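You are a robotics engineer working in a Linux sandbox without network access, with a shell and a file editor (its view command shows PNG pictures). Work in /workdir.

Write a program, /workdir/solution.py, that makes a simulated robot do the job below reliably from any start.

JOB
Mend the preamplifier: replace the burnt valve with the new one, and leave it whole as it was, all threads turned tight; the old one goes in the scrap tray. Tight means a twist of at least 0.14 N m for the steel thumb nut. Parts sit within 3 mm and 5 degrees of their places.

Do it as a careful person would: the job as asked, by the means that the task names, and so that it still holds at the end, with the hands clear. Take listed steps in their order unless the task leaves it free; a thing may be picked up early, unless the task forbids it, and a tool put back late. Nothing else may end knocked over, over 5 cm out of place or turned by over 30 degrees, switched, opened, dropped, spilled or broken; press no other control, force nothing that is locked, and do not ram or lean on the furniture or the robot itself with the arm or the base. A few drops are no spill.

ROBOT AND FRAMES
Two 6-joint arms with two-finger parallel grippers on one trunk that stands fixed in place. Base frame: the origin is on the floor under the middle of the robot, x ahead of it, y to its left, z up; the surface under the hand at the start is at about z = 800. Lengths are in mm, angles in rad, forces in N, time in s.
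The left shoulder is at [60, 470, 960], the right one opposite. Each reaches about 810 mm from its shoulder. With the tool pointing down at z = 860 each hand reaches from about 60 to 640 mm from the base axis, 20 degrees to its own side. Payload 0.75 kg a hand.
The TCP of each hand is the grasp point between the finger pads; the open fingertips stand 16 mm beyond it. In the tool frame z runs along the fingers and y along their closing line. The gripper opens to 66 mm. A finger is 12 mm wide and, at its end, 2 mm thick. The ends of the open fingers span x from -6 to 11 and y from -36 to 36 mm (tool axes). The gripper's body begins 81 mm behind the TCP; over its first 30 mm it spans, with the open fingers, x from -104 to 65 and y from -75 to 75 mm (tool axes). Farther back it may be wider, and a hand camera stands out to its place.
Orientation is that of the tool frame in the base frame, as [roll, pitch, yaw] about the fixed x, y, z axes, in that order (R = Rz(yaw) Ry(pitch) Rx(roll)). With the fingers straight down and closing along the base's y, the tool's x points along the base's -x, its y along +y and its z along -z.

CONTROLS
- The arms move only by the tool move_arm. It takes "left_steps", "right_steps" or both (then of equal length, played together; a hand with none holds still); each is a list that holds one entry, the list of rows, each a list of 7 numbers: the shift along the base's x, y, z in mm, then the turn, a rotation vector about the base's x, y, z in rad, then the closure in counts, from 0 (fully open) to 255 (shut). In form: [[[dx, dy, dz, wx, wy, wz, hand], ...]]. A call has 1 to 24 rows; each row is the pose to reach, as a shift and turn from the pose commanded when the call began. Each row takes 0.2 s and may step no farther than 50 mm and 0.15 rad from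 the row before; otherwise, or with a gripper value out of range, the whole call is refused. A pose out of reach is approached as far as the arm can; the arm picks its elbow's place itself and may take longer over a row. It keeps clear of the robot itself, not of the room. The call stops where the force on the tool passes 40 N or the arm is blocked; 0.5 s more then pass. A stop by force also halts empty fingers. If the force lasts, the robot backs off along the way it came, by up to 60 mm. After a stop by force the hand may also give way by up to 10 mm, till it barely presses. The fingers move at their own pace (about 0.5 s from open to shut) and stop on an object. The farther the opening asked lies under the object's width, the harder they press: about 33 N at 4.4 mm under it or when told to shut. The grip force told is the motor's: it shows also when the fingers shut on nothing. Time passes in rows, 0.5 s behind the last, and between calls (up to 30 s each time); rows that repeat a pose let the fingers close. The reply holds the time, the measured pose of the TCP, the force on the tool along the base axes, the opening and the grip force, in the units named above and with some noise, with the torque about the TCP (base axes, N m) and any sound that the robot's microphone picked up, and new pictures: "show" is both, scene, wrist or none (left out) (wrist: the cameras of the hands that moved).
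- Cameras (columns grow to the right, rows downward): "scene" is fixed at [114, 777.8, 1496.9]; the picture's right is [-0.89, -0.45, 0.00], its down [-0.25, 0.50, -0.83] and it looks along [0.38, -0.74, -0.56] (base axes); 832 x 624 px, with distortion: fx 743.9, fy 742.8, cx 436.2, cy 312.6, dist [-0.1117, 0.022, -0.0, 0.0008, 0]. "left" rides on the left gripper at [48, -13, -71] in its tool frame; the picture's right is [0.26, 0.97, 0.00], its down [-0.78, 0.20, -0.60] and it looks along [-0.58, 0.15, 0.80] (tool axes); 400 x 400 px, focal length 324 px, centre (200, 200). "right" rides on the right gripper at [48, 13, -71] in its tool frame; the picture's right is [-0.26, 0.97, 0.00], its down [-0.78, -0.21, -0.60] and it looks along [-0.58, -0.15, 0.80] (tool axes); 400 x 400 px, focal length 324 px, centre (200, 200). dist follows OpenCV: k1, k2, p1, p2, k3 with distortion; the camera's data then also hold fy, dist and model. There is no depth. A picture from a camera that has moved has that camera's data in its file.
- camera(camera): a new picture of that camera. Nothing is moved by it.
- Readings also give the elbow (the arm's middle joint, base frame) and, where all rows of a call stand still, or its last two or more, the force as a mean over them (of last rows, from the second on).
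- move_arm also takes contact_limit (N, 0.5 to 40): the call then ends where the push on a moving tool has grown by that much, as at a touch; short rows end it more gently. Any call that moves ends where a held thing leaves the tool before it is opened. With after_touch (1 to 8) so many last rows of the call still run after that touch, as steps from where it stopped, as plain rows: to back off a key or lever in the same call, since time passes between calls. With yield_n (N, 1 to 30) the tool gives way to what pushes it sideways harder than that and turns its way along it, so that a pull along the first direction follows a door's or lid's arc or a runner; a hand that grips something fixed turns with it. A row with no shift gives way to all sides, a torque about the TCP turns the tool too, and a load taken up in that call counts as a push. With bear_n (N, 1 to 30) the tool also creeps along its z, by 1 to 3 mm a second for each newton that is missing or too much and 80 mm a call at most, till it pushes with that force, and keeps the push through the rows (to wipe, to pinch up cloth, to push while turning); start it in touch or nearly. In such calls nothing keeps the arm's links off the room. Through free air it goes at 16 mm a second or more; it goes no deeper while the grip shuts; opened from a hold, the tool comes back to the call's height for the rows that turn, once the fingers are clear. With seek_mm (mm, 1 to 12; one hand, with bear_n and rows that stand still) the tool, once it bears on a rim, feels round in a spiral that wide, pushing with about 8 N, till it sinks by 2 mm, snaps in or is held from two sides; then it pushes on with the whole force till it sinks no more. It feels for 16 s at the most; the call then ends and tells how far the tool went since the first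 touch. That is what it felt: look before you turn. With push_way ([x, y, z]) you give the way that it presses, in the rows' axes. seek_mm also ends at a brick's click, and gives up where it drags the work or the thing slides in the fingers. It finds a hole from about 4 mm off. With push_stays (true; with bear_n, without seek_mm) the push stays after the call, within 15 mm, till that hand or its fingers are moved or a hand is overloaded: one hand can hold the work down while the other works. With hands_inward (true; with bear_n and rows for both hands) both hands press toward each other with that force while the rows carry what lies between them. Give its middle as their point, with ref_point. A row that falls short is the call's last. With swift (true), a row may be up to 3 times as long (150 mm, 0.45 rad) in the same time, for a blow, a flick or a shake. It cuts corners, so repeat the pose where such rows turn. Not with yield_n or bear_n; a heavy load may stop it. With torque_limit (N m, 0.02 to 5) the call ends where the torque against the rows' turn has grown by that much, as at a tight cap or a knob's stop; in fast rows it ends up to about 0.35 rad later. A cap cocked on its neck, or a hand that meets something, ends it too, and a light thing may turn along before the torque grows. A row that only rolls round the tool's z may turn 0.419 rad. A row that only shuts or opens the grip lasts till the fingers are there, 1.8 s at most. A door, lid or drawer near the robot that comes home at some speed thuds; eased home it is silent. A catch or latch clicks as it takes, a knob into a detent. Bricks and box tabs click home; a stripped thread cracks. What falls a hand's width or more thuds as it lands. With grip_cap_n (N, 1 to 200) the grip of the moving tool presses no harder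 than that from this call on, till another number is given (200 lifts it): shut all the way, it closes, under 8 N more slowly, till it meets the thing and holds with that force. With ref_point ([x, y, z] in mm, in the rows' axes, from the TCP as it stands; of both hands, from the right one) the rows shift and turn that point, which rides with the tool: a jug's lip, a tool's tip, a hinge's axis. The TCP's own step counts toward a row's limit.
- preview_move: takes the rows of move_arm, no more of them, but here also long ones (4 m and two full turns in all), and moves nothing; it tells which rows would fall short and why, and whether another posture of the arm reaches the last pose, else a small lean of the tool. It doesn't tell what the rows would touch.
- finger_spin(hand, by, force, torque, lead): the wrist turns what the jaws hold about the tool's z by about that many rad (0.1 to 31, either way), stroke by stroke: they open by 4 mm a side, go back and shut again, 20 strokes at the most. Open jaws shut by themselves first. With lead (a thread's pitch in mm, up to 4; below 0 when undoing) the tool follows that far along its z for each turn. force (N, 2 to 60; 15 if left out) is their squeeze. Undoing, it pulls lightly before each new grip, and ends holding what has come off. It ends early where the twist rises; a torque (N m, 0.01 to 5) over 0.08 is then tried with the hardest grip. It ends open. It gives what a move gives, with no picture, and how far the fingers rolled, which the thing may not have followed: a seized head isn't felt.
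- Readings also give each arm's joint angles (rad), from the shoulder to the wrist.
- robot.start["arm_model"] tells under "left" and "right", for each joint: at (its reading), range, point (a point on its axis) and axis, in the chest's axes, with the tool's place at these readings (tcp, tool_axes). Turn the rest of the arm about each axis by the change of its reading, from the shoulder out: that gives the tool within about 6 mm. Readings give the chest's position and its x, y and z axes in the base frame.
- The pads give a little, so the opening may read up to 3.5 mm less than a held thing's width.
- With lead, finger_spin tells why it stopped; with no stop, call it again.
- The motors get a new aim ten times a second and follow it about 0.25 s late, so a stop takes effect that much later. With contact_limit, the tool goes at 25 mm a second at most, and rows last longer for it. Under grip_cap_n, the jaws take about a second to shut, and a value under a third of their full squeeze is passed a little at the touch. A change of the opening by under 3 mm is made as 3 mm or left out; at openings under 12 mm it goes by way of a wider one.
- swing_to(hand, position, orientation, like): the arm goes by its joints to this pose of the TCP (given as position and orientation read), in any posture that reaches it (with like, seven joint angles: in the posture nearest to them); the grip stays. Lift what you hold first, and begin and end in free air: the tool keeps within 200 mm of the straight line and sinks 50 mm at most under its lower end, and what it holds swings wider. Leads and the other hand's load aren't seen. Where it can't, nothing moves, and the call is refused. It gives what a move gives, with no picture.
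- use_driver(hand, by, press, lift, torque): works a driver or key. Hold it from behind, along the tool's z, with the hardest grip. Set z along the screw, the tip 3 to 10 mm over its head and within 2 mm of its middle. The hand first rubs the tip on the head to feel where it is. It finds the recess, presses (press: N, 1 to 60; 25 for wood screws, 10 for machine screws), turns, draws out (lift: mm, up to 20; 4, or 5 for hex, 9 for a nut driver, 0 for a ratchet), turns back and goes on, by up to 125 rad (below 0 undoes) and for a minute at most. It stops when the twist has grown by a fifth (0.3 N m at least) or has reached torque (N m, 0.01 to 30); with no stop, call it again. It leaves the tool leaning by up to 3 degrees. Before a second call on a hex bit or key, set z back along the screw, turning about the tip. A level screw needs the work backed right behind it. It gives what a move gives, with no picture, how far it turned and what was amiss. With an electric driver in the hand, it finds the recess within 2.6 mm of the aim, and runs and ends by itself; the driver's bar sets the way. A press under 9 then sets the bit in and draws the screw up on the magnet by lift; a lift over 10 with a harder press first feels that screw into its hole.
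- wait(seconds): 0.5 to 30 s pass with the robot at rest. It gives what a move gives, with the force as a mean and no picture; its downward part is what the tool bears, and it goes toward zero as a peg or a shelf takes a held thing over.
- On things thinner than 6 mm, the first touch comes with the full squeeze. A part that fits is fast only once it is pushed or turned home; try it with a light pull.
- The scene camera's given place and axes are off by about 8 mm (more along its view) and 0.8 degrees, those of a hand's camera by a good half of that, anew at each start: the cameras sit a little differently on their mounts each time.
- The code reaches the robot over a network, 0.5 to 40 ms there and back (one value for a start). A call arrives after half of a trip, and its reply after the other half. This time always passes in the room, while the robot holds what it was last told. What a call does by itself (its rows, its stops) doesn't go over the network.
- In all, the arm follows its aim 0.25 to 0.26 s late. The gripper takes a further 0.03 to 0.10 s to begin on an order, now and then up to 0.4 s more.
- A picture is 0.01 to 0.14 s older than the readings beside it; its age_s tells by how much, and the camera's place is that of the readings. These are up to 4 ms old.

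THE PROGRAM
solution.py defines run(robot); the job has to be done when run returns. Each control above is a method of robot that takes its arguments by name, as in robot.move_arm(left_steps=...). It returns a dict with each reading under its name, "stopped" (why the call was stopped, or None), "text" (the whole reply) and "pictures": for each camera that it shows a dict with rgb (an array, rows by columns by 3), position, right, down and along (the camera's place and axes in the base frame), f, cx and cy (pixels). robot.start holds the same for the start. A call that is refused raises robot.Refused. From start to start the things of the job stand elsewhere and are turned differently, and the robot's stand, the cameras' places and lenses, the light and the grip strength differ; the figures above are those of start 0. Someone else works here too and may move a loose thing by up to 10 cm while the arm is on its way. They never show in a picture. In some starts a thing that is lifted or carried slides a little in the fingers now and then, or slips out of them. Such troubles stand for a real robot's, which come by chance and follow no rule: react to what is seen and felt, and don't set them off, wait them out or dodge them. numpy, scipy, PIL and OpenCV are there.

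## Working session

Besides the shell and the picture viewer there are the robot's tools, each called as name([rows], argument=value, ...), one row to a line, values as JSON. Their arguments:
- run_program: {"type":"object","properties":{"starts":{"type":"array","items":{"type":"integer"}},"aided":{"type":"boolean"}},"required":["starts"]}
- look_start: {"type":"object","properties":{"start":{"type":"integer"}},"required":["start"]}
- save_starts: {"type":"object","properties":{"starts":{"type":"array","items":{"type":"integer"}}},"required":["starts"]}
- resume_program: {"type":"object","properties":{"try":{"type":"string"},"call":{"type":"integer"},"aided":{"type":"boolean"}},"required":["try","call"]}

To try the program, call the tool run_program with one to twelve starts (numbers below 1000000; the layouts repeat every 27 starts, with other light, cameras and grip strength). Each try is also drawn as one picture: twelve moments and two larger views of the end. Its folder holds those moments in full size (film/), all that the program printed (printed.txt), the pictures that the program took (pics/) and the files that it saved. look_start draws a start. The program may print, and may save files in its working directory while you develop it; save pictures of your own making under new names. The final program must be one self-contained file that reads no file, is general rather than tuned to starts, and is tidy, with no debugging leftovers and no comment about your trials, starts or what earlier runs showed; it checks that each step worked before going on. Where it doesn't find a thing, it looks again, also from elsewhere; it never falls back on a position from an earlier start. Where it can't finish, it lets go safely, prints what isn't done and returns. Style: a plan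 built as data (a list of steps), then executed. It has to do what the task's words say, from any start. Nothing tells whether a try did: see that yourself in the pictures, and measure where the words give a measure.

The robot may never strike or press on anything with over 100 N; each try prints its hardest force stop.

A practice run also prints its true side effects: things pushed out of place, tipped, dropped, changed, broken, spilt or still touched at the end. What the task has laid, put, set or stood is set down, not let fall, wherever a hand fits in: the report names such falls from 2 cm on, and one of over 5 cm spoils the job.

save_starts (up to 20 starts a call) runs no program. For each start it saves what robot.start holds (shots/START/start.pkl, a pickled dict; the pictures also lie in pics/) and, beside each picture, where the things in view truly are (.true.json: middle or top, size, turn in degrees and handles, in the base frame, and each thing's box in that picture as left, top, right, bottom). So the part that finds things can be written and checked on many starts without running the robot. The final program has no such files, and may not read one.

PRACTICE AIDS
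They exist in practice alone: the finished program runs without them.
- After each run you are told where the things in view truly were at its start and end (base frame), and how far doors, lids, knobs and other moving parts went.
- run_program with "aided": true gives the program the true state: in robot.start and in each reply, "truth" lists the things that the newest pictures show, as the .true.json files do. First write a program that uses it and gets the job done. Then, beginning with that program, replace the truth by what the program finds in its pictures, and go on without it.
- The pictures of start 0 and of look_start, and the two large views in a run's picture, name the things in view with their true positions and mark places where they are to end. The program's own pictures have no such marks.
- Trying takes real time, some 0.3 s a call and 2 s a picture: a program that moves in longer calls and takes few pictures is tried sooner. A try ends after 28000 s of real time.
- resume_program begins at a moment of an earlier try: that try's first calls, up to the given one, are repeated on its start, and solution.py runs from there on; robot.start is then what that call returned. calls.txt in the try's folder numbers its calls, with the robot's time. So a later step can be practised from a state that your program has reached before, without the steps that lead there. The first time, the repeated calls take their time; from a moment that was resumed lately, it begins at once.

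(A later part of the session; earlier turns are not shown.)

```bash
cd /workdir; cat src/40_arm.py
```

```text
# ---------------------------------------------------------------- the hand and the arm

UPPER_ARM, FOREARM, WRIST = np.array([59.55, 0, 300]), 300.0, 199.7
REACH = 594.0   # shoulder to wrist; farther out the force readings are useless
JOINT_RANGE = np.array([[-165, -98, 5, -100, 8, -168], [165, 68, 170, 100, 120, 168]]) * DEG
COMPLIANCE = np.array([5, 5.3, 5.3, 20, 12, 100]) / 1000    # rad per N m
DOWNWARD = pose(rotation=np.diag([-1.0, 1, -1]))
# The middle of the pads, with its z on the line from the wrist through it.
PINCH = pose((2.8, 0, 9), turned((0, 2.8 / (WRIST + 9), 0)))


def finger(opening, side, lengths):
    """Corners of a finger, in the tool frame, at these lengths from its tip."""
    return np.array([(x, side * (opening / 2 + y), 16 - length) for length in lengths
                     for x in (8.2 + 0.2 * length, -1.4 - 0.36 * length)
                     for y in (0.05 + 0.1 * length, 2.05 + 0.45 * length)])


def hand_points(opening):
    """Points on the fingers, the gripper's body, the camera and the wrist, in the tool frame."""
    fingers = np.vstack([finger(opening, side, range(0, 61, 5)) for side in (-1, 1)])
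    body = [(x, y, -81) for x in np.linspace(-104, 65, 8) for y in np.linspace(-75, 75, 7)]
    camera = [(x, y, -58) for x in (35, 50, 65) for y in np.linspace(-36, 36, 7)]
    wrist = [(55 * np.cos(angle), 55 * np.sin(angle), z) for z in (-150, -240) for angle in YAWS[::3]]
    return np.vstack([fingers, (fingers[2::4] + fingers[1::4]) / 2, body, camera, wrist])


def finger_outline(view, mount, opening):
    shape = Shape()
    for side in (-1, 1):
        corners = finger(opening, side, (0, 42))
        hull = cv2.convexHull(view.project(mount, corners).astype(np.float32), returnPoints=False).ravel()
        for a, b in zip(hull, np.roll(hull, -1)):
            if min(a, b) < 4:
                shape.line(corners[a], corners[b], int(norm(corners[a] - corners[b])) + 4, LIGHTER)
    return Outline(view, shape, mount)


class Arm:
    """One arm: where its hand truly is, and how to get it somewhere despite its soft joints."""

    def __init__(self, robot, side):
        self.robot, self.side, self.sign = robot, side, 1 if side == "left" else -1
        self.shoulder = np.array(robot.start["chest position"]) + (60, 470 * self.sign, 0)
        self.base = np.eye(4)           # the robot's frame in the amplifier's
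        self.offsets = np.zeros(6)      # true joint angles less their readings
        self.read(robot.start)
        self.mount = self.told_mount = inv(self.told) @ View(robot.start["pictures"][side]).told
        # Covariance of the joint offsets, the camera's mount and the base.
        self.doubt = spread(np.array([1.5, 1.2, 1.5, 3, 3, 2.5]) * DEG, [0.12] * 3, [0.35 * DEG] * 3,
                            15, 15, 4, np.array([0.4, 0.4, 2]) * DEG)
        self.last_look = self.joints
        self.friction = np.full((2, 6), 0.85)   # of each joint, forwards and backwards
        self.extra_sag, self.aim_doubt = np.zeros(6), spread([0] * 6, [0.003] * 6)
        self.forget_aim()
        self.opening = 66.0
        self.held, self.hold = None, None

    # Kinematics, in the robot's frame.

    def forward(self, joints):
        """The tool's pose and its Jacobian."""
        axes = np.array([(0, 0, -self.sign), (0, 1, 0), (0, 1, 0)] * 2, float)
        axes[5] = axes[0]
        links = {2: UPPER_ARM, 3: (0, 0, FOREARM)}
        point, rotation, points, ways = self.shoulder, np.eye(3), [], []
        for index, (axis, angle) in enumerate(zip(axes, joints)):
            point = point + rotation @ links.get(index, (0, 0, 0))
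            points.append(point)
            ways.append(rotation @ axis)
            rotation = rotation @ turned(axis * angle)
        point = point + rotation[:, 2] * WRIST
        return pose(point, rotation), np.hstack([np.cross(ways, point - np.array(points)), ways]).T

    def inverse(self, tool):
        wrist = moved(tool, (0, 0, -WRIST)) - self.shoulder
        upper, span = norm(UPPER_ARM), norm(wrist)
        slant = np.arctan2(norm(wrist[:2]), wrist[2])
        lift = slant - np.arccos(min(1, (upper ** 2 + span ** 2 - FOREARM ** 2) / (2 * upper * span)))
        lift -= np.arctan2(UPPER_ARM[0], UPPER_ARM[2])
        fore = slant + np.arccos(min(1, (FOREARM ** 2 + span ** 2 - upper ** 2) / (2 * FOREARM * span)))
        rest = (turned((0, 0, heading(wrist))) @ turned((0, fore, 0))).T @ tool[:3, :3]
        return np.array([-self.sign * heading(wrist), lift, fore - lift, -self.sign * heading(rest[:, 2]),
                         np.arccos(np.clip(rest[2, 2], -1, 1)), -self.sign * np.arctan2(rest[2, 1], -rest[2, 0])])

    # The same in the amplifier's frame, with the errors that the camera has shown.

    def tool(self, joints=None):
        return self.base @ self.forward((self.joints if joints is None else joints) + self.offsets)[0]

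    def camera(self):
        return self.tool() @ self.mount

    def joints_for(self, tool):
        return self.inverse(inv(self.base) @ tool) - self.offsets

    def bearing(self, point):
        return heading(point - moved(self.base, self.shoulder))

    def reaches(self, tool):
        wrist = moved(inv(self.base) @ tool, (0, 0, -WRIST))
        joints = self.joints_for(tool)
        return (norm(wrist - self.shoulder) < self.span() - 3
                and (JOINT_RANGE[0] < joints).all() and (joints < JOINT_RANGE[1]).all())

    def span(self):
        """The true distance from shoulder to wrist at which the readings tell REACH."""
        return REACH - 60 * self.offsets[2]

    def within_reach(self, tool, pivot=None):
        """The pose, leant about the pivot towards the shoulder as far as the arm needs."""
        pivot = (tool @ PINCH)[:3, 3] if pivot is None else pivot
        wrist, shoulder = moved(tool, (0, 0, -WRIST)) - pivot, moved(self.base, self.shoulder) - pivot
        a, b = norm(wrist), norm(shoulder)
        allowed = np.arccos(np.clip((a * a + b * b - self.span() ** 2) / (2 * a * b), -1, 1))
        lean = max(0, np.arccos(wrist @ shoulder / (a * b)) - allowed)
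        return about(pivot, unit(np.cross(wrist, shoulder)) * lean) @ tool

    # Readings.

    def read(self, reply):
        self.reply = reply
        self.width, self.force, self.torque, position, angles, joints = (
            np.array(reply[f"{self.side}_{name}"]) for name in
            ("grip_width", "contact_force", "ft_torque", "position", "orientation", "joint angles"))
        self.told = pose(position, Rotation.from_euler("xyz", angles).as_matrix())
        joints = np.delete(joints, 2)
        tool, slope = self.forward(joints)
        weighted = slope.T * np.repeat([1 / 0.08 ** 2, 1 / 5e-4 ** 2], 3)
        self.joints = joints + solve(weighted @ slope + np.eye(6) / 5e-4 ** 2, weighted @ between(self.told, tool))

    def heard(self, *sounds):
        lines = [line for line in self.reply["text"].splitlines() if line.startswith("heard")]
        return any(sound in line for line in lines for sound in sounds)

    @staticmethod
    def sag_and_play(joints):
        """How far the joints hang beyond their aim, and by how much friction can hold them off that."""
        radius = (UPPER_ARM[0] * np.cos(joints[1]) + UPPER_ARM[2] * np.sin(joints[1])
                  + FOREARM * np.sin(joints[1] + joints[2]))
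        lean = np.sin(joints[[1, 2, 4]].sum())
        return np.array([(0, 0.038 * radius, 8 + 4 * lean, 0, 9 * lean, 0),
                         (2, 0.026 * radius, 7, 2.5, 3.5, 2)]) / 1000

    def load(self):
        """The joint torques that the force and torque readings stand for."""
        tool, slope = self.forward(self.joints)
        at_wrist = slope[:3, :3] - np.cross(slope[3:, :3].T, tool[:3, 2] * WRIST).T
        return np.r_[self.force @ at_wrist / 1000, self.torque @ slope[3:, 3:]]

    def felt_aim(self):
        return self.joints - self.sag_and_play(self.joints)[0] - COMPLIANCE * self.load()

    def forget_aim(self):
        """Start anew from what is felt, as a stop changes the commanded pose."""
        self.aim = self.felt_aim()
        self.aim_doubt = spread([3] * 3, [0.01] * 3, np.sqrt(np.diag(self.aim_doubt))[6:])

    def learn_aim(self, travelled):
        """Correct the commanded pose and the joints' sag by the motors' torque (a Kalman update)."""
        tool, slope = self.forward(self.aim - self.extra_sag)
        by_pose = solve(slope, block_diag(np.eye(3), tool[:3, :3]))
        effect = np.hstack([by_pose, np.eye(6)])
        doubt = self.aim_doubt + spread([0.02] * 3, [5e-5] * 3, [0.0015 * np.sqrt(travelled + 0.005)] * 6)
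        noise = (by_pose @ spread([0.4] * 3, [0.002] * 3) @ by_pose.T
                 + spread(0.002 + 0.25 * np.abs(COMPLIANCE * self.load())))
        gain = doubt @ effect.T @ inv(effect @ doubt @ effect.T + noise)
        change = gain @ (self.felt_aim() - self.aim)
        self.aim, self.extra_sag = self.aim + effect @ change, self.extra_sag + change[6:]
        self.aim_doubt = doubt - gain @ effect @ doubt

    def twist(self):
        """The torque with which the held thing resists a clockwise turn."""
        return float(-self.torque @ self.told[:3, 2])

    # Moving.

    def send(self, aims, opening=None, **options):
        """Give the motors these aims in turn; returns why the move was stopped, if it was."""
        self.opening = self.opening if opening is None else opening
        closure = float(np.clip(255 * (1 - self.opening / 66), 0, 255))
        path, last, origin = [], self.aim, self.aim
        for aim in aims:
            step = between(self.forward(aim)[0], self.forward(last)[0])
            count = int(max(norm(step[:3]) / 45, norm(step[3:]) / (0.4 if options.get("swift") else 0.14))) + 1
            path += list(np.linspace(last, aim, count + 1)[1:])
            last = aim
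        for first in range(0, len(path), 24):
            start, *poses = (self.forward(aim - self.extra_sag)[0] for aim in [self.aim, *path[first:first + 24]])
            rows = [[*map(float, between(tool, start)), closure] for tool in poses]
            try:
                self.read(self.robot.move_arm(**{f"{self.side}_steps": [rows]}, **options))
            except self.robot.Refused as refusal:
                raise Mishap(str(refusal)) from refusal
            self.aim = path[first + len(rows) - 1]
            stopped = self.reply["stopped"] or "out of reach" in self.reply["text"] and "out of reach"
            if stopped:
                self.forget_aim()
                return stopped
        self.learn_aim(np.abs(self.aim - origin)[:5].sum())
        return None

    def move(self, aims, opening=None):
        stopped = self.send(aims, opening)
        if stopped:
            raise Mishap(stopped)

    def edge(self, joints, ways):
        """The aim at which joints that stand there are about to turn these ways."""
        sag, play = self.sag_and_play(joints)
        return joints - sag + ways * play * np.where(ways > 0, *self.friction)

    def follow(self, path, opening=None):
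        """Go through these joint angles, aiming ahead by what sag and friction take away."""
        ways = np.clip((self.aim - self.slack_aim()) / self.sag_and_play(self.joints)[1], -1, 1)
        at, aims = self.joints, []
        for joints in path:
            going = np.abs(joints - at) > 4e-4
            ways, at = np.where(going, np.sign(joints - at), ways), np.where(going, joints, at)
            aims.append(self.edge(at, ways))
        self.move(aims + aims[-1:], opening)
        if np.abs(self.joints - path[-1]).max() > 0.1:
            raise Mishap(f"the {self.side} arm is held up on its way")

    def line(self, start, end):
        """Joint angles along a straight line between two poses, with a soft start and stop."""
        first, last = (self.joints_for(self.within_reach(tool)) for tool in (start, end))
        points = [(tool @ PINCH)[:3, 3] for tool in (start, end)]
        turn = max(np.abs(last - first)[[0, 5]].max(), norm(between(self.tool(last), self.tool(first))[3:]))
        count = int(1.5 * max(norm(points[1] - points[0]) / 30, turn / 0.13)) + 2
        level = norm(between(end, start)[3:]) < 0.3
        path = []
        for part in np.arange(1, count + 1) / count:
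            part = part * part * (3 - 2 * part)
            tool = nudged(start, between(end, start) * part) if level else self.tool(first + (last - first) * part)
            shift = points[0] + (points[1] - points[0]) * part - (tool @ PINCH)[:3, 3]
            path.append(np.clip(self.joints_for(self.within_reach(pose(shift) @ tool)), *JOINT_RANGE))
        return path

    def go(self, tool, opening=None):
        self.follow(self.line(self.tool(), tool), opening)

    def trim(self, tool, point=PINCH, tolerance=0.7, above=0, yaw_tolerance=2 * DEG, tries=8):
        """Bring a point on the hand to its goal, or to that far above it on the shoulder's arc.

        Every move scatters a little, so only the joints that have to move are asked to,
        the others are left slack, and the first result that is good enough is kept.
        """
        limits = np.array([tolerance, tolerance, max(1.3, 1.6 * tolerance), 0.8 * DEG, 0.8 * DEG, yaw_tolerance])
        for attempt in range(tries + 1):
            slope = self.slope(point)
            shear = np.eye(6)
            shear[:2, 2] = -slope[:2, 1] / slope[2, 1]
            error = shear @ between(tool @ point, self.tool() @ point) + (0, 0, above, 0, 0, 0)
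            error, slope = error / limits, shear @ slope / limits[:, None]
            good = max(norm(error[:2]), np.abs(error).max()) < 1
            if good or attempt == tries:
                return good
            chosen = np.array(list(product((0.0, 1.0), repeat=6)))
            slopes_of = slope * chosen[:, None]
            steps = solve(slopes_of.transpose(0, 2, 1) @ slopes_of + np.eye(6) * 2000, (error @ slopes_of)[..., None])[..., 0]
            self.creep(steps[np.argmin(norm(error - steps @ slope.T, axis=1) ** 2 + 0.3 * chosen.sum(1))])

    def slope(self, point):
        return slopes(lambda step: between(self.tool(self.joints + step) @ point, self.tool() @ point), 6)

    def creep(self, step):
        """Turn some joints a little, and learn their friction from how far they get."""
        before, ways = self.joints, np.sign(step)
        self.move([self.edge(before, ways) + step * part for part in (0, 0.6, 1)])
        gone, asked = ways * (self.joints - before), np.abs(step)
        excess = np.where(gone < 0.25 * asked, -0.6, np.clip((gone - asked) / self.sag_and_play(before)[1], -0.6, 0.6))
        self.friction = np.clip(self.friction * (1 - 0.3 * excess * [ways > 0, ways < 0]), 0.4, 2)

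    def land(self, depth):
        """Sink by the shoulder joint alone, which leaves the hand on its line."""
        shoulder = np.eye(6)[1]
        edge, drop = self.edge(self.joints, shoulder), shoulder * depth / -self.slope(PINCH)[2, 1]
        self.move([edge + drop * part for part in (0, 0.4, 0.7, 1, 1)])

    def slack_aim(self):
        """The aim with which the arm stays where it is and presses on nothing."""
        return self.joints - self.sag_and_play(self.joints)[0]

    def relax(self):
        self.move([self.slack_aim()] * 2)

    def pulling(self, force):
        """The change of aim that pulls straight up with that force; below 0 it pushes down."""
        return COMPLIANCE * self.forward(self.joints + self.offsets)[1][2] * force / 1000

    def pull(self, slack, force):
        goal = slack + self.pulling(force)
        self.move([(self.aim + goal) / 2, goal])

    def grips(self, thing):
        return abs(self.width - thing.kind.width) < 2.5

    def lifting(self):
        """The upward force that the shoulder joint's torque stands for, its friction included."""
        return -1000 * self.load()[1] / self.forward(self.joints)[1][2, 1]

    def grip(self, opening):
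        self.move([self.aim], opening)

    def roll(self, angle, opening, aim=None, pace=0.36, **options):
        """Turn about the pinch with the wrist alone, anticlockwise from above; may be stopped."""
        start, aim = self.forward(self.joints)[0] @ PINCH, self.aim if aim is None else aim
        aims = [aim] if opening != self.opening else []
        for part in np.linspace(0, 1, int(abs(angle) / pace) + 2)[1:]:
            change = self.inverse(start @ upright(yaw=-angle * part) @ inv(PINCH)) - self.joints
            change[5] = (change[5] - self.sign * angle * part + np.pi) % (2 * np.pi) - np.pi + self.sign * angle * part
            aims.append(aim + change * (0, 0, 0, 1.3, 1.3, 1))
        return self.send(aims, opening, swift=True, **options)

    # Looking.

    def picture(self, fingers_hidden=True):
        view = View(self.robot.camera(camera=self.side)["pictures"][self.side])
        self.joints = self.inverse(view.told @ inv(self.told_mount))
        for side in (-1, 1) if fingers_hidden else ():
            links = [(x, side * (self.width / 2 + y), z) for x, z in ((34, -34), (-24, -50)) for y in (5, 32)]
            view.hide(self.mount, np.vstack([finger(self.width, side, (0, 52)), links]))
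        return view

    def fit_mount(self):
        """Find how the camera sits on the hand from the fingers' outlines."""
        shots, fits = [], []
        for opening in (24, 44, 66):
            self.grip(opening)
            shots.append((self.picture(fingers_hidden=False), float(self.width)))

        def outlines(mount):
            return [finger_outline(view, mount, width) for view, width in shots]

        for depth in (-9, -4.5, 0, 4.5, 9):
            start = self.told_mount @ pose((0, 0, depth))
            outline = outlines(start)[0]
            start = start @ pose((*outline.best_shifts(44)[0] * -85 / outline.view.focal, 0))
            fits.append(align(outlines, self.told_mount, inv(spread([4] * 3, [0.006] * 3)), (12, 8, 5, 3, 2, 2), start))
        fit = max(fits, key=Fit.merit)
        if fit.support < 0.5:
            raise Mishap(f"the {self.side} camera does not show the fingers clearly")
        self.mount = fit.frame

    def corrected(self, change):
        centre = np.array([0, 0, 900.0])
        return (self.offsets + change[:6], pose(change[6:9]) @ about(PINCH[:3, 3], change[9:12]) @ self.mount,
                pose(change[12:15]) @ about(centre, change[15:]) @ self.base)

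    def loosen(self, shift, turn):
        """Allow for the amplifier having slid or turned by about that much."""
        self.doubt = self.doubt + spread([0] * 12, shift, shift, 0, 0, 0, turn)

    def sight(self, view, shape, wide=False):
        """Correct the arm's errors by a view of the amplifier (a Kalman update), if the view fits."""
        camera = self.camera()

        def camera_error(change):
            offsets, mount, base = self.corrected(change)
            return between(base @ self.forward(self.joints + offsets)[0] @ mount, camera)

        slope = slopes(camera_error, 18)
        travelled = min(np.abs(self.joints - self.last_look).sum(), 2) + 0.03
        doubt = self.doubt + travelled * spread([0.02 * DEG] * 6, [0] * 6, 0.4, 0.4, 0.1, np.array([0.01, 0.01, 0.05]) * DEG)
        expected = slope @ doubt @ slope.T + spread([0.15] * 3, [0.05 * DEG] * 3)
        prior = inv(4 * expected)
        fit = fit_camera(view, shape, camera, prior, 50 if wide else 10)
        fits = fit.support > (SURE if wide else SURE - 0.1)
        if fits:
            gain = doubt @ slope.T @ inv(np.eye(6) + fit.information @ expected)
            change = gain @ (fit.information + prior) @ between(fit.frame, camera)
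            self.offsets, self.mount, self.base = self.corrected(change)
            self.doubt, self.last_look = doubt - gain @ fit.information @ slope @ doubt, self.joints
        return fits
```

```bash
cd /workdir; sed -n 1,360p src/50_job.py
```

```text
# ---------------------------------------------------------------- the job

TILTS = np.array([0, 2, 4, 6, 8, 10, 13, 16, 20, 25]) * DEG
LAY_TILT = 42 * DEG
# Where parts can be put aside on the board; both hands reach the relay spots.
RELAY_SPOTS = [(-100, -110), (-100, -145), (-105, -45), (-105, -10)]
SPOTS = [(-50, 190), (-50, 250), (-50, 310), (-105, 220), (-105, 280), (-105, 160), *RELAY_SPOTS, (20, -220)]
GUARD_SPOTS = [(45, 250), (20, 250), (-30, 250), (-100, 250), (-105, 20)]
# Offsets to try on a seat; wider across the pads, where a part can slide, than along their closing line.
SEARCH = [np.sqrt(k) * np.array([0.95 * np.cos(2.4 * k), 0.5 * np.sin(2.4 * k)]) for k in range(18)]
THREAD, LEAD = 4.8, 0.8 / (2 * np.pi)   # a nut's travel, and its rise per rad
TIGHT = 0.28    # N m as read; the reading may be 0.1 too high


def holding(kind, tilt=0.0):
    """A part's pose in the tool frame when it stands upright and the hand is tilted."""
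    return PINCH @ DOWNWARD @ pose(rotation=turned((0, tilt, 0))) @ upright(z=-kind.pinch)


def spins(kind, place):
    """The same place, with a round part spun in each way that leaves its y axis level."""
    if not kind.round:
        return [place]
    if np.sin(lean_of(place)) < 0.1:
        return [place @ upright(yaw=yaw) for yaw in YAWS]
    level = upright(*place[:3, 3], heading(place[:, 2])) @ pose(rotation=turned((0, lean_of(place), 0)))
    return [level, level @ upright(yaw=np.pi)]


def attitudes(part):
    """The ways in which a part can lie on a level surface; the guard keeps its left end."""
    if not part.kind.round:
        return [part.resting(0, 0, 0, heading(part.place[:, 0]) + turn) for turn in np.arange(-90, 90, 3) * DEG]
    lying = [part.resting(0, 0, 0, yaw, np.pi / 2) for yaw in np.arange(0, 360, 10) * DEG]
    return [part.resting(0, 0, 0), part.resting(0, 0, 0, 0, np.pi), *lying]


class Job:
    def __init__(self, robot):
        self.left, self.right = self.arms = [Arm(robot, "left"), Arm(robot, "right")]
        self.things = things_of_the_job()
        self.busy = list(self.arms)     # arms that are not at rest
        self.tries = 0                  # of the present step; later ones vary their choices

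    # Keeping clear.

    def obstacles(self, besides=None):
        return [thing for thing in self.things.values()
                if thing is not besides and thing.state in ("mounted", "placed", "loose")]

    def gaps(self, points, besides=None):
        """How near each point is to each solid."""
        return np.hstack([thing.shape.gaps(moved(inv(thing.place), points)) for thing in self.obstacles(besides)])

    def best_pose(self, arm, thing, places, hold):
        """Of these places for the thing, the one with most room for the hand, and how cramped that is."""
        hand, choices = hand_points(thing.kind.opening), [(None, np.inf)]
        for place in places:
            tool = place @ inv(hold)
            if lean_of(tool) > 120 * DEG and arm.reaches(raised(tool, thing.kind.draw / 2)):
                gaps = self.gaps(moved(tool, hand), thing).min(0)
                if gaps.min() > 1:
                    body = self.gaps(moved(tool, hand[hand[:, 2] < -50]), thing).min()
                    cramped = (np.maximum(14 - np.r_[gaps, body], 0) ** 2).sum()
                    twisted = (arm.joints_for(tool) ** 2) @ (0, 0, 0, 20, 0, 8)
                    choices.append((place, cramped + twisted + 20 * self.tries * RANDOM.random()))
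        return min(choices, key=lambda choice: choice[1])

    def best_turn(self, arm, thing, place, hold):
        """The place, turned as suits the hand; None if no turn does. Threads need the wrist mid-range."""
        if thing.kind.fixing == "thread" and thing.is_near_seat(place):
            return self.best_pose(arm, thing, [upright(*place[:3, 3], arm.bearing(place[:3, 3]))], hold)[0]
        return self.best_pose(arm, thing, spins(thing.kind, place), hold)[0]

    def choose_grip(self, thing, places, arms=None):
        """An arm and a hold that serve at all these places, the hand as upright as can be."""
        for tilt, arm in product(TILTS, arms or self.arms):
            hold = holding(thing.kind, tilt)
            if all(self.best_turn(arm, thing, place, hold) is not None for place in places):
                return arm, hold
        return None, None

    def parking(self, arm, thing, hold, spots=None):
        """A free place on the board for a part held so, as upright as the hand can set it, and its cost."""
        kind, choices = thing.kind, [(None, np.inf)]
        yaws, leans = (YAWS, (0, 8, -8, 90, -90, 180)) if kind.round else ([heading(thing.seat[:, 0])], [0])
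        for lean, (rank, spot) in product(leans, enumerate(spots or (SPOTS if kind.round else GUARD_SPOTS))):
            attitude, penalty = thing.resting(0, 0, 0, 0, lean * DEG), 40 * rank + 0.5 * lean ** 2
            if penalty + 100 < min(cost for _, cost in choices) and lean_of(attitude @ inv(hold)) > 120 * DEG:
                places = [upright(*spot, BOARD, yaw) @ attitude for yaw in yaws]
                footprint = np.c_[thing.points(places[0])[:, :2], np.full(len(thing.points()), BOARD)]
                if self.gaps(footprint, self.things["bench"]).min() > 20:
                    place, cramped = self.best_pose(arm, thing, places, hold)
                    choices.append((place, cramped + penalty))
        return min(choices, key=lambda choice: choice[1])

    def travel(self, arm, goal, opening=None):
        """Up, across and down to the goal, no higher than it takes to clear everything."""
        for other in self.busy:
            if other is not arm:
                self.rest(other)
        self.busy = [arm]
        self.cross(arm, goal, opening)

    def cross(self, arm, goal, opening=None):
        start, points = arm.tool(), hand_points(66)
        if norm(between(goal, start)[:2]) < 8 and norm(between(goal, start)[3:]) < 0.2:
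            return arm.go(goal, opening)
        if arm.held:
            points = np.vstack([points, arm.held.points(arm.hold)])
        for height in np.arange(min(start[2, 3], goal[2, 3], 1130), 1140, 12):
            over = [raised(tool, max(height - tool[2, 3], 0)) for tool in (start, goal)]
            path = arm.line(*over)
            if all(self.gaps(moved(arm.tool(joints), points)).min() > 20 for joints in path):
                break
        if height > start[2, 3] + 3:
            up = arm.line(start, over[0])
            path = up + up[-1:] + path
        if height > goal[2, 3] + 3:
            path = path + path[-1:] + arm.line(over[1], goal)
        return arm.follow(path, opening)

    def rest(self, arm):
        self.cross(arm, arm.base @ upright(300, 440 * arm.sign, 1130) @ DOWNWARD)

    # Finding things.

    def assembly(self):
        shape = Shape()
        for thing in self.things.values():
            if thing.state in ("mounted", "placed"):
                shape.include(thing.shape, thing.place)
        return shape

    def viewpoint(self, arm, target, distance, yaw):
        """A pose, clear of everything, that shows the target in a part of the picture that the hand leaves free."""
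        while True:
            in_view = moved(arm.mount, distance * np.array((-0.34, -0.35, 1) if arm.held else (0, -0.3, 1)))
            tool = arm.within_reach(upright(*target, yaw) @ DOWNWARD @ pose(-in_view), np.array(target, float))
            if distance > 330 or self.gaps(moved(tool, hand_points(66))).min() > 20:
                return tool
            distance += 10

    def look(self, arm, wide=False):
        """Take a picture and correct the arm by what it shows of the amplifier."""
        view = arm.picture()
        fingers = view.hidden.copy()
        if arm.held:
            view.hide(arm.mount, arm.held.points(arm.hold), 8)
        shape = self.assembly()
        in_view = Outline(view, shape, arm.camera()).count
        if (wide or in_view > 60) and not arm.sight(view, shape, wide) and (wide or in_view > 200):
            arm.loosen(4, 1.5 * DEG)
            if not arm.sight(view, shape, wide=True):
                raise Mishap("the amplifier is not where it was")
        view.hidden = fingers
        return view

    def find_amplifier(self, arm):
        """Search from high up, at one station after another, until the amplifier is recognised."""
        for station in (None, (280, 200), (280, 0), (380, 300), (380, 100), (200, 350)):
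            if station:
                arm.go(arm.base @ upright(*station, 1130) @ DOWNWARD)
            view = arm.picture()
            for place in blue_patches(view, inv(arm.base) @ arm.camera()):
                before, arm.base = arm.base, inv(place)
                if arm.sight(view, self.assembly(), wide=True):
                    return
                arm.base = before
        raise Mishap("the amplifier is nowhere to be seen")

    def survey(self, arm):
        """See anew where the amplifier is; if it has moved, the loose things have stayed behind."""
        self.travel(arm, self.viewpoint(arm, (10, 40 * min(arm.sign, 0), 880), 260, arm.bearing(np.zeros(3)) / 3))
        before = arm.base
        arm.loosen(3, DEG)
        try:
            self.look(arm, wide=True)
        except Mishap:
            arm.loosen(15, 3 * DEG)
            self.find_amplifier(arm)
        shift = arm.base @ inv(before)
        for thing in self.things.values():
            if thing.state in ("loose", "lost", "fallen"):
                thing.place = upright(*moved(shift, (0, 0, BOARD))[:2], 0, heading(shift[:, 0])) @ thing.place
        for other in self.arms:
            if other is not arm:
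                other.base = shift @ other.base
                other.loosen(1.5, 0.5 * DEG)

    def find_tray(self, arm):
        tray = self.things.get("tray")
        targets = [tuple(tray.place[:2, 3])] if tray else []
        targets += [(0, -230), (-60, -300), (80, -220), (0, -380), (-80, -150)]
        for _ in range(8):
            target = (*targets.pop(0), BOARD + 20)
            self.travel(arm, self.viewpoint(arm, target, 300, arm.bearing(target) / 2))
            place, whole = red_tray(self.look(arm), arm.camera())
            if whole:
                self.things["tray"] = Thing("tray", tray_shape(), place)
                return self.things["tray"]
            if place is not None and norm(place[:2, 3] - target[:2]) > 20:
                targets.insert(0, tuple(place[:2, 3]))
            if not targets:
                break
        raise Mishap("the scrap tray is nowhere to be seen")

    def spot(self, arm, view, thing):
        """Correct a part's place by the view; a part that is not seen about there is lost."""
        tilt = (3 if thing.state == "fallen" else 0.1) * DEG
        fit = fit_part(view, thing, arm.camera(), thing.place, 24, tilt=tilt)
        if fit.support < 0.35:
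            thing.state = "lost"
            raise Mishap(f"the {thing.name} is not where it was")
        thing.place = fit.frame

    def ground(self, part):
        """Points of the surfaces round a part's last place on which it could have come to rest."""
        xs, ys = np.arange(-160, 160, 2.5), np.arange(-300, 300, 2.5) + part.place[1, 3]
        points = np.array(list(product(xs, ys, [0])))
        points[:, 2] = np.max([thing.place[2, 3] + thing.shape.tops(moved(inv(thing.place), points))
                               for thing in self.obstacles()], 0)
        points = points[(points[:, 2] > 0) & (moved(inv(self.left.base), points)[:, 0] > 230)]
        return points[self.gaps(points + (0, 0, 14), self.things["holder"]).min(1) > 5]

    def look_at(self, target, distance, turn):
        """A view of the target, by the arm that is nearer to it, the hand turned so far from its bearing."""
        arm = min(self.arms, key=lambda arm: norm(moved(arm.base, arm.shoulder) - target) - 40 * (arm in self.busy))
        self.travel(arm, self.viewpoint(arm, target, distance, arm.bearing(target) + turn), 66)
        return self.look(arm), arm.camera()

    def confirm(self, part, place):
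        """Look closely from three sides; True if the part is there, and it is noted which way up."""
        rivals = [place, part.flipped(place)] if part.kind.round else [place]
        shown = np.zeros((len(rivals), 2))
        for turn in (0, -100, 100):
            view, camera = self.look_at(part.middle(rivals[0]), 150 if part.kind.round else 220, turn * DEG)
            for index, rival in enumerate(rivals):
                fit = fit_part(view, part, camera, rival, 16, 3, 4 * DEG)
                shown[index] += fit.support * fit.count, fit.count + 1e-9
                rivals[index] = fit.frame if fit.support > 0.35 else rival
            supports = shown[:, 0] / shown[:, 1]
            if supports.max() < 0.3:
                break
        if supports.max() > 0.45:
            part.place = rivals[supports.argmax()]
            part.state = "placed" if part.is_near_seat(part.place) else "fallen"
        return part.state != "lost"

    def search(self, part):
        """Look for a lost part, further and further from where it was last."""
        last, ground = part.middle(part.place), self.ground(part)
        if norm(last[:2] - part.seat[:2, 3]) < 30 and self.confirm(part, raised(part.seat, 2)):
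            return
        unseen = np.ones(len(ground), bool)
        for turn in np.tile((0, 90, -90), 6) * DEG:
            if not unseen.any():
                break
            target = ground[unseen][norm(ground[unseen, :2] - last[:2], axis=1).argmin()]
            view, camera = self.look_at(np.array([*target[:2], 860]), 220, turn)
            pixels = view.project(camera, ground + (0, 0, 12))
            places = likely_places(view, part, camera, attitudes(part), ground[view.shows(pixels)])
            fits = sorted((fit_part(view, part, camera, place, 4, tilt=4 * DEG) for place in places), key=Fit.merit)
            if fits and fits[-1].support > 0.45 and self.confirm(part, fits[-1].frame):
                return
            shown = view.shows(pixels, 30) & ~self.assembly().hides(ground + (0, 0, 12), camera[:3, 3])
            unseen &= ~shown & (norm(ground - target, axis=1) > 25)
        raise Mishap(f"the {part.name} is nowhere to be seen")

    def check_hold(self, arm, view):
        """See that the held thing is still there, and whether it has slid between the fingers."""
        thing = arm.held
        if not arm.grips(thing):
            raise Mishap(f"the {thing.name} is no longer in the hand")
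        pinch = upright(z=thing.kind.pinch)
        view.hidden[:] = 0      # the thing stands in front of the fingers
        fit = fit_slide(view, Shape().include(thing.shape, inv(pinch)), arm.mount, arm.hold @ pinch)
        if fit.support > 0.42:
            arm.hold = fit.frame @ inv(pinch)

    # Handling.

    def take(self, arm, thing, hold):
        """Come round the thing with open fingers, looking twice on the way."""
        kind = thing.kind
        planned = thing.place = self.best_turn(arm, thing, thing.place, hold)

        def grip_pose(back=0):
            return thing.place @ inv(hold) @ pose((0, 0, -back))

        clear = 23 - thing.points(hold)[:, 2].min()
        for back, opening in ((clear + 35, 66), (clear, kind.opening)):
            self.travel(arm, grip_pose(back), opening)
            view = self.look(arm)
            if thing.state != "mounted":
                self.spot(arm, view, thing)
        if norm(between(thing.place, planned)[:3]) > 15:
            raise Mishap(f"the {thing.name} has been moved")
        arm.trim(grip_pose(clear), tolerance=1.2, tries=2)
        arm.go(grip_pose(3))
        arm.trim(grip_pose(), tolerance=0.5 if kind.fixing == "plug" else 0.7,
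                 yaw_tolerance=(3 if kind.round else 0.5) * DEG)
        arm.relax()

    def shut(self, arm, thing):
        """Grip the thing, and note how it lies in the hand."""
        arm.grip(0)
        if not arm.grips(thing):
            raise Mishap(f"the fingers missed the {thing.name}")
        hold = inv(arm.tool()) @ thing.place
        x, _, z = moved(hold, (0, 0, thing.kind.pinch))     # the pads centre it and set it square
        swing = turned((0, -np.arctan2(hold[0, 2], -hold[2, 2]), 0))
        arm.hold = pose((x, 0, z), swing) @ DOWNWARD @ upright(z=-thing.kind.pinch)

    def lift(self, arm, thing):
        arm.held, thing.state = thing, "held"
        now = arm.tool() @ arm.hold
        arm.go(raised(arm.tool(), max(thing.place[2, 3] + thing.kind.draw + 10 - now[2, 3], 10)))
        if not arm.grips(thing):
            raise Mishap(f"the {thing.name} did not come along")

    def release(self, arm, thing, place, state):
        """Open the fingers without a jerk and rise clear of the thing."""
        arm.relax()
        arm.grip(thing.kind.opening)
        arm.held, thing.place, thing.state = None, place, state
        arm.go(raised(arm.tool(), thing.points(place)[:, 2].max() + 20 - (arm.tool() @ PINCH)[2, 3]))

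    def set_down(self, arm, thing, spots=None):
        """Put the held part aside on the board, and see that it stays there."""
        place, _ = self.parking(arm, thing, arm.hold, spots)
        if place is None:
            raise Mishap(f"there is no room for the {thing.name}")
        self.travel(arm, raised(place, 16) @ inv(arm.hold))
        self.check_hold(arm, self.look(arm))
        arm.go(raised(place, 5) @ inv(arm.hold))
        arm.trim(raised(place, 4) @ inv(arm.hold), arm.hold, tolerance=1, tries=2)
        arm.go(raised(place, -3) @ inv(arm.hold))
        lean = np.round(np.arctan2(-place[2, 0], place[2, 2]) / (np.pi / 2)) * np.pi / 2
        place = thing.resting(*thing.middle(arm.tool() @ arm.hold)[:2], BOARD, heading(place[:, 1]) - np.pi / 2, lean)
        self.release(arm, thing, place, "fallen" if lean else "loose")
        self.spot(arm, self.look(arm), thing)

    def stand_up(self, thing):
        """Pick a part up however it lies, and set it down as far upright as the hand can turn it."""
        lean, choices = lean_of(thing.place) * thing.kind.round, []
        for arm, way, tilt in product(self.arms, (1, -1), (0, 15, -15, 30, -30, 37, -37, 44, -44, 49, -49)):
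            hold = holding(thing.kind, way * lean + tilt * DEG)
            place, cramped = self.best_pose(arm, thing, spins(thing.kind, thing.place), hold)
            if place is not None:
                choices.append((cramped + 0.02 * tilt ** 2 + self.parking(arm, thing, hold)[1], arm, hold))
        cost, arm, hold = min(choices, key=lambda choice: choice[0], default=(np.inf, None, None))
        if cost == np.inf:
            raise Mishap(f"no hand can get at the {thing.name}")
        self.remove(arm, thing, hold)
        self.set_down(arm, thing)

    @staticmethod
    def swing_of(hold):
        """Half a stroke on a nut; a hand that has to lean makes shorter ones."""
```

```bash
cd /workdir; sed -n 360,700p src/50_job.py
```

```text
        """Half a stroke on a nut; a hand that has to lean makes shorter ones."""
        return np.pi / 2 if (inv(PINCH) @ hold)[2, 2] < -np.cos(5 * DEG) else np.pi / 3

    def regrip(self, arm, nut, hold, angle, with_look):
        """Open, turn the wrist to that angle and centre the pads on the nut."""
        stopped = arm.roll(angle - arm.sign * arm.joints[5], NUT.opening)
        if stopped:
            raise Mishap(stopped)
        if with_look:
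            arm.loosen(0.7, 0.2 * DEG)
            self.look(arm)
        square = upright(*nut.place[:3, 3], arm.bearing(nut.place[:3, 3])) @ inv(hold)
        goal = square @ PINCH @ upright(yaw=-angle) @ inv(PINCH)
        arm.trim(goal, tolerance=1.1, yaw_tolerance=1, tries=6)
        if norm(between(goal @ PINCH, arm.tool() @ PINCH)[:3]) > 3.5:
            raise Mishap(f"the fingers do not get round the {nut.name}")

    def work_nut(self, arm, nut, angle, **options):
        """Grip the nut and turn it; returns whether it resists being screwed on."""
        before = arm.joints[5]
        stopped = arm.roll(angle, 0, arm.slack_aim() + arm.pulling(-3), **options)  # else the pads climb
        if stopped and "torque" not in stopped:
            raise Mishap(stopped)
        if not arm.grips(nut):
            raise Mishap(f"the fingers lost the {nut.name}")
        rise = nut.place[2, 3] - nut.seat[2, 3] + arm.sign * (arm.joints[5] - before) * LEAD
        nut.place = raised(nut.seat, np.clip(rise, 0, THREAD))
        return bool(stopped) or arm.twist() > 0.2

    def unscrew(self, arm, nut, hold):
        """Stroke by stroke, until a light pull lifts the nut off its stud."""
        swing = self.swing_of(hold)
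        for stroke in range(int(12 * np.pi / swing)):
            self.regrip(arm, nut, hold, -swing, stroke % 4 == 2)
            self.work_nut(arm, nut, 2 * swing)
            if nut.place[2, 3] > nut.seat[2, 3] + THREAD - 0.1:
                self.shut(arm, nut)
                if self.comes_up(arm):
                    return
        raise Mishap(f"the {nut.name} does not come off")

    def comes_up(self, arm):
        """Whether what is gripped follows a light pull."""
        slack, height = arm.slack_aim(), arm.tool()[2, 3]
        for force in range(8, 20, 2):
            arm.pull(slack, force)
            if arm.lifting() > 9.5:
                break
            if arm.tool()[2, 3] > height + 7:
                return True
        arm.pull(slack, 0)
        return False

    def unplug(self, arm, thing):
        """Pull straight up, harder and harder, until the part comes out of its socket."""
        slack, height = arm.slack_aim(), arm.tool()[2, 3]
        for force in range(8, 44, 2):
            arm.pull(slack, force)
            if arm.heard("pop") or arm.tool()[2, 3] > height + 8 and arm.lifting() < 9:
                return
        arm.pull(slack, 0)
        raise Mishap(f"the {thing.name} does not come out")

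    def remove(self, arm, thing, hold):
        """Take a part off the amplifier, or a loose one off the board."""
        fixing = thing.kind.fixing if thing.state in ("mounted", "placed") else None
        self.take(arm, thing, hold)
        if fixing == "thread":
            self.unscrew(arm, thing, hold)
        else:
            self.shut(arm, thing)
        if fixing == "plug":
            self.unplug(arm, thing)
        for other in self.arms if fixing else ():
            other.loosen(1, 0.4 * DEG)
        self.lift(arm, thing)

    def hover(self, arm, thing):
        """Bring the held part just over the mouth of its seat; returns the seat, turned to suit the hand."""
        kind, seat = thing.kind, self.best_turn(arm, thing, thing.seat, arm.hold)
        if seat is None:
            raise Mishap(f"the {thing.name} sits badly in the hand")
        for rise in (45, 16):
            self.travel(arm, raised(seat, kind.draw + rise) @ inv(arm.hold))
            self.check_hold(arm, self.look(arm))
        if kind.draw > kind.mouth + 10:
            arm.trim(raised(seat, kind.draw + 8) @ inv(arm.hold), arm.hold)
        arm.go(raised(seat, kind.mouth + 7) @ inv(arm.hold))
        return seat

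    def touch(self, arm, thing, mouth):
        """Set the held part down there with a light push; returns how far above it it rests."""
        arm.trim(mouth @ inv(arm.hold), arm.hold, 0.55, 4, (3 if thing.kind.round else 0.3) * DEG, 6)
        arm.land(self.height_over(arm, mouth) + 2)
        for _ in range(3):
            height = self.height_over(arm, mouth)
            arm.pull(arm.slack_aim(), -9)
            if self.height_over(arm, mouth) > height - 1.5:
                break
        return self.height_over(arm, mouth)

    def enter(self, arm, thing):
        """Touch down on the seat, further and further from its middle, until the part sinks in."""
        kind, mouth = thing.kind, raised(self.hover(arm, thing), thing.kind.mouth)
        if kind.rim:    # the camera tells distance poorly, so feel how high the rim is
            error = self.touch(arm, thing, mouth @ pose((0, kind.rim, 0)))
            if abs(error) > 8:
                raise Mishap(f"the {thing.name} does not meet its seat")
            arm.hold = inv(arm.tool()) @ raised(arm.tool() @ arm.hold, -error)
            arm.go(raised(mouth @ pose((0, kind.rim, 0)), 6) @ inv(arm.hold))
        for x, y in SEARCH:
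            if self.touch(arm, thing, mouth @ pose((x, y, 0))) < -kind.sink:
                return
            arm.go(raised(mouth @ pose((x, y, 0)), 6) @ inv(arm.hold))
        raise Mishap(f"the {thing.name} does not go onto its seat")

    @staticmethod
    def height_over(arm, place):
        return (arm.tool() @ arm.hold)[2, 3] - place[2, 3]

    def push_home(self, arm, forces, travel):
        """Push straight down, harder and harder; True once a snap is heard."""
        slack, height = arm.slack_aim(), arm.tool()[2, 3]
        for force in forces:
            if arm.heard("snap") or arm.tool()[2, 3] < height - travel:
                break
            arm.pull(slack, -force)
        return arm.heard("snap")

    def press_on_top(self, thing):
        """Press a part home with the fingertips; they bear more that way than the pads' friction does."""
        arm, hold = self.choose_grip(thing, [thing.place])
        place = self.best_turn(arm, thing, thing.place, hold)
        touch = raised(place, thing.kind.crown - thing.kind.pinch + 7) @ inv(hold)
        self.travel(arm, raised(touch, 25), 0.63 * thing.kind.width)
        self.look(arm)
        arm.go(raised(touch, 8))
        arm.trim(touch, above=4)
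        arm.land(arm.tool()[2, 3] - touch[2, 3] + 2)
        snapped = self.push_home(arm, range(10, 40, 3), 10)
        arm.relax()
        arm.go(raised(touch, 30))
        return snapped

    def settle(self, arm, thing, height):
        """Let a part down on its studs, to that height over its seat."""
        for _ in range(4):
            if self.height_over(arm, thing.seat) > height + 1:
                arm.pull(arm.slack_aim(), -9)
        if self.height_over(arm, thing.seat) > height + 2.5:
            raise Mishap(f"the {thing.name} catches on the way down")

    def screw_down(self, arm, nut, hold):
        """Run the nut down stroke by stroke, slowly near its seat, and tighten it where it resists."""
        swing = self.swing_of(hold)
        for stroke in range(int(12 * np.pi / swing)):
            self.regrip(arm, nut, hold, swing, stroke % 4 == 2)
            if nut.place[2, 3] > nut.seat[2, 3] + 1:
                resists = self.work_nut(arm, nut, -2 * swing, torque_limit=0.14)
            else:
                resists = any(self.work_nut(arm, nut, -swing, pace=0.08, torque_limit=0.14) for _ in range(2))
            if resists and self.tighten(arm, nut, hold):
                return
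        raise Mishap(f"the {nut.name} does not run down its thread")

    def tighten(self, arm, nut, hold):
        """Take a fresh grip and turn by small steps; True once the nut resists enough, twice in a row."""
        self.regrip(arm, nut, hold, 0, True)
        arm.move([arm.slack_aim() + arm.pulling(-3)], 0)
        twists = [0]
        while abs(arm.joints[5]) < 0.7 and arm.grips(nut) and len(twists) < 60:
            arm.roll(-COMPLIANCE[5] * np.clip(TIGHT + 0.06 - twists[-1], 0.02, 0.3), 0)
            twists.append(arm.twist())
            if min(twists[-2:]) > TIGHT:
                return True
        return False

    # The steps of the plan. Each starts from the state that things are in, so it can be repeated.

    def find_work(self, amplifier):
        for arm in self.arms:
            arm.fit_mount()
        self.right.go(self.right.base @ upright(300, -440, 1130) @ DOWNWARD)
        self.busy = [self.left]
        self.find_amplifier(self.left)
        for distance, yaw in ((270, 10), (210, -70), (200, 60)):
            self.travel(self.left, self.viewpoint(self.left, (10, 0, 880), distance, yaw * DEG))
            self.look(self.left, wide=True)
        self.right.base = self.left.base
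        self.things["stand"] = Thing("stand", stand_shape(), self.left.base)
        for distance, yaw in ((300, 20), (240, 80)):
            self.travel(self.right, self.viewpoint(self.right, (0, -50, 880), distance, yaw * DEG))
            self.look(self.right, wide=True)
        self.find_tray(self.right)

    def fetch(self, thing, goals, arms=None):
        """Have the part in a hand that can also take it to the goals; returns that arm."""
        for _ in range(8):
            arm = next((arm for arm in self.arms if arm.held is thing), None)
            if arm:
                if (arm in (arms or self.arms) and lean_of(arm.hold) > 145 * DEG
                        and all(self.best_turn(arm, thing, goal, arm.hold) is not None for goal in goals)):
                    return arm
                self.set_down(arm, thing, RELAY_SPOTS if arms else None)
            elif thing.state == "lost":
                self.search(thing)
            elif thing.kind.round and lean_of(thing.place) > 10 * DEG:
                self.stand_up(thing)
            else:
                helpers = [self.left] if arms and thing.state == "mounted" else []
                arm, hold = self.choose_grip(thing, [thing.place, *goals], arms and arms + helpers)
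                if arm is None:
                    arm, hold = self.choose_grip(thing, [thing.place])
                if arm is None:
                    self.stand_up(thing)
                else:
                    self.remove(arm, thing, hold)
        raise Mishap(f"the {thing.name} cannot be got into a fit hand")

    def take_off(self, part):
        if part.state != "loose":
            self.set_down(self.fetch(part, []), part)

    def tray_is_filled(self):
        self.find_tray(self.right)
        return share_covered(self.look(self.right), self.right.camera(), self.things["tray"]) > 0.07

    def scrap(self, valve):
        if valve.state not in ("lost", "scrapped") or not self.tray_is_filled():
            valve.state = "lost" if valve.state == "scrapped" else valve.state
            arm = self.fetch(valve, [], [self.right])
            x, y = self.find_tray(arm).place[:2, 3]
            places = [valve.resting(x, y, BOARD + 9, yaw, lean) for yaw in YAWS for lean in (-LAY_TILT, LAY_TILT)]
            place, _ = self.best_pose(arm, valve, places, arm.hold)
            if place is None:
                raise Mishap("the hand has no room over the tray")
            self.travel(arm, raised(place, 35) @ inv(arm.hold))
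            arm.go(place @ inv(arm.hold))
            self.release(arm, valve, place, "scrapped")
            if not self.tray_is_filled():
                raise Mishap(f"the {valve.name} is not in the tray")
        valve.state = "scrapped"

    def put_on(self, part):
        if part.state != "mounted":
            {"plug": self.plug_in, "rest": self.lay_on, "thread": self.screw_on}[part.kind.fixing](part)
        for arm in self.arms:
            arm.loosen(1, 0.4 * DEG)

    def plug_in(self, part):
        arm = self.fetch(part, [part.seat])
        self.enter(arm, part)
        snapped = self.push_home(arm, range(10, 24, 2), self.height_over(arm, part.seat) + 2)
        self.release(arm, part, part.seat, "mounted" if snapped else "placed")
        if not snapped and not self.press_on_top(part):
            raise Mishap(f"the {part.name} does not snap in")
        part.state = "mounted"

    def lay_on(self, part):
        arm = self.fetch(part, [part.seat])
        self.enter(arm, part)
        self.settle(arm, part, 0)
        self.release(arm, part, part.seat, "mounted")

    def screw_on(self, nut):
        if nut.state == "placed":
            arm, hold = self.choose_grip(nut, [nut.place])
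            self.take(arm, nut, hold)
        else:
            arm = self.fetch(nut, [nut.seat])
            self.enter(arm, nut)
            self.settle(arm, nut, THREAD)
            hold, arm.held, nut.place, nut.state = arm.hold, None, raised(nut.seat, THREAD), "placed"
            self.work_nut(arm, nut, -self.swing_of(hold))
        self.screw_down(arm, nut, hold)
        self.release(arm, nut, nut.seat, "mounted")

    def inspect(self, amplifier):
        self.travel(self.left, self.viewpoint(self.left, (0, 0, 900), 230, 0))
        self.look(self.left)
        self.rest(self.left)

    # When something goes wrong.

    def back_off(self, arm):
        """Let go of anything that is not being carried, and rise clear of the work."""
        arm.relax()
        if arm.held and not arm.grips(arm.held):
            arm.held.place, arm.held.state, arm.held = arm.tool() @ arm.hold, "lost", None
        if not arm.held:
            arm.grip(min(max(arm.opening, arm.width + 12), 66))
        arm.go(raised(arm.tool(), np.clip(1030 - arm.tool()[2, 3], 0, 80)))

    def attempt(self, action, name):
        """Carry out one step of the plan, beginning it anew after a mishap."""
        for self.tries in range(ATTEMPTS):
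            try:
                if self.tries and "tray" in self.things:
                    self.back_off(self.busy[0])
                    self.survey(self.busy[0])
                getattr(self, action)(self.things[name])
                return True
            except Mishap as mishap:
                print(f"{action} {name}: {mishap}")
        return False

    def give_up(self):
        """Set down whatever is carried and get the hands clear."""
        for arm in self.busy:
            try:
                self.back_off(arm)
                if arm.held:
                    self.set_down(arm, arm.held)
                self.rest(arm)
            except Mishap as mishap:
                print(f"Could not tidy up: {mishap}")


def run(robot):
    job = Job(robot)
    for index, (action, name) in enumerate(PLAN):
        if not job.attempt(action, name):
            job.give_up()
            print("Not done:", ", ".join(f"{action} {name}" for action, name in PLAN[index:]))
            return
    print("The preamplifier is mended.")
```

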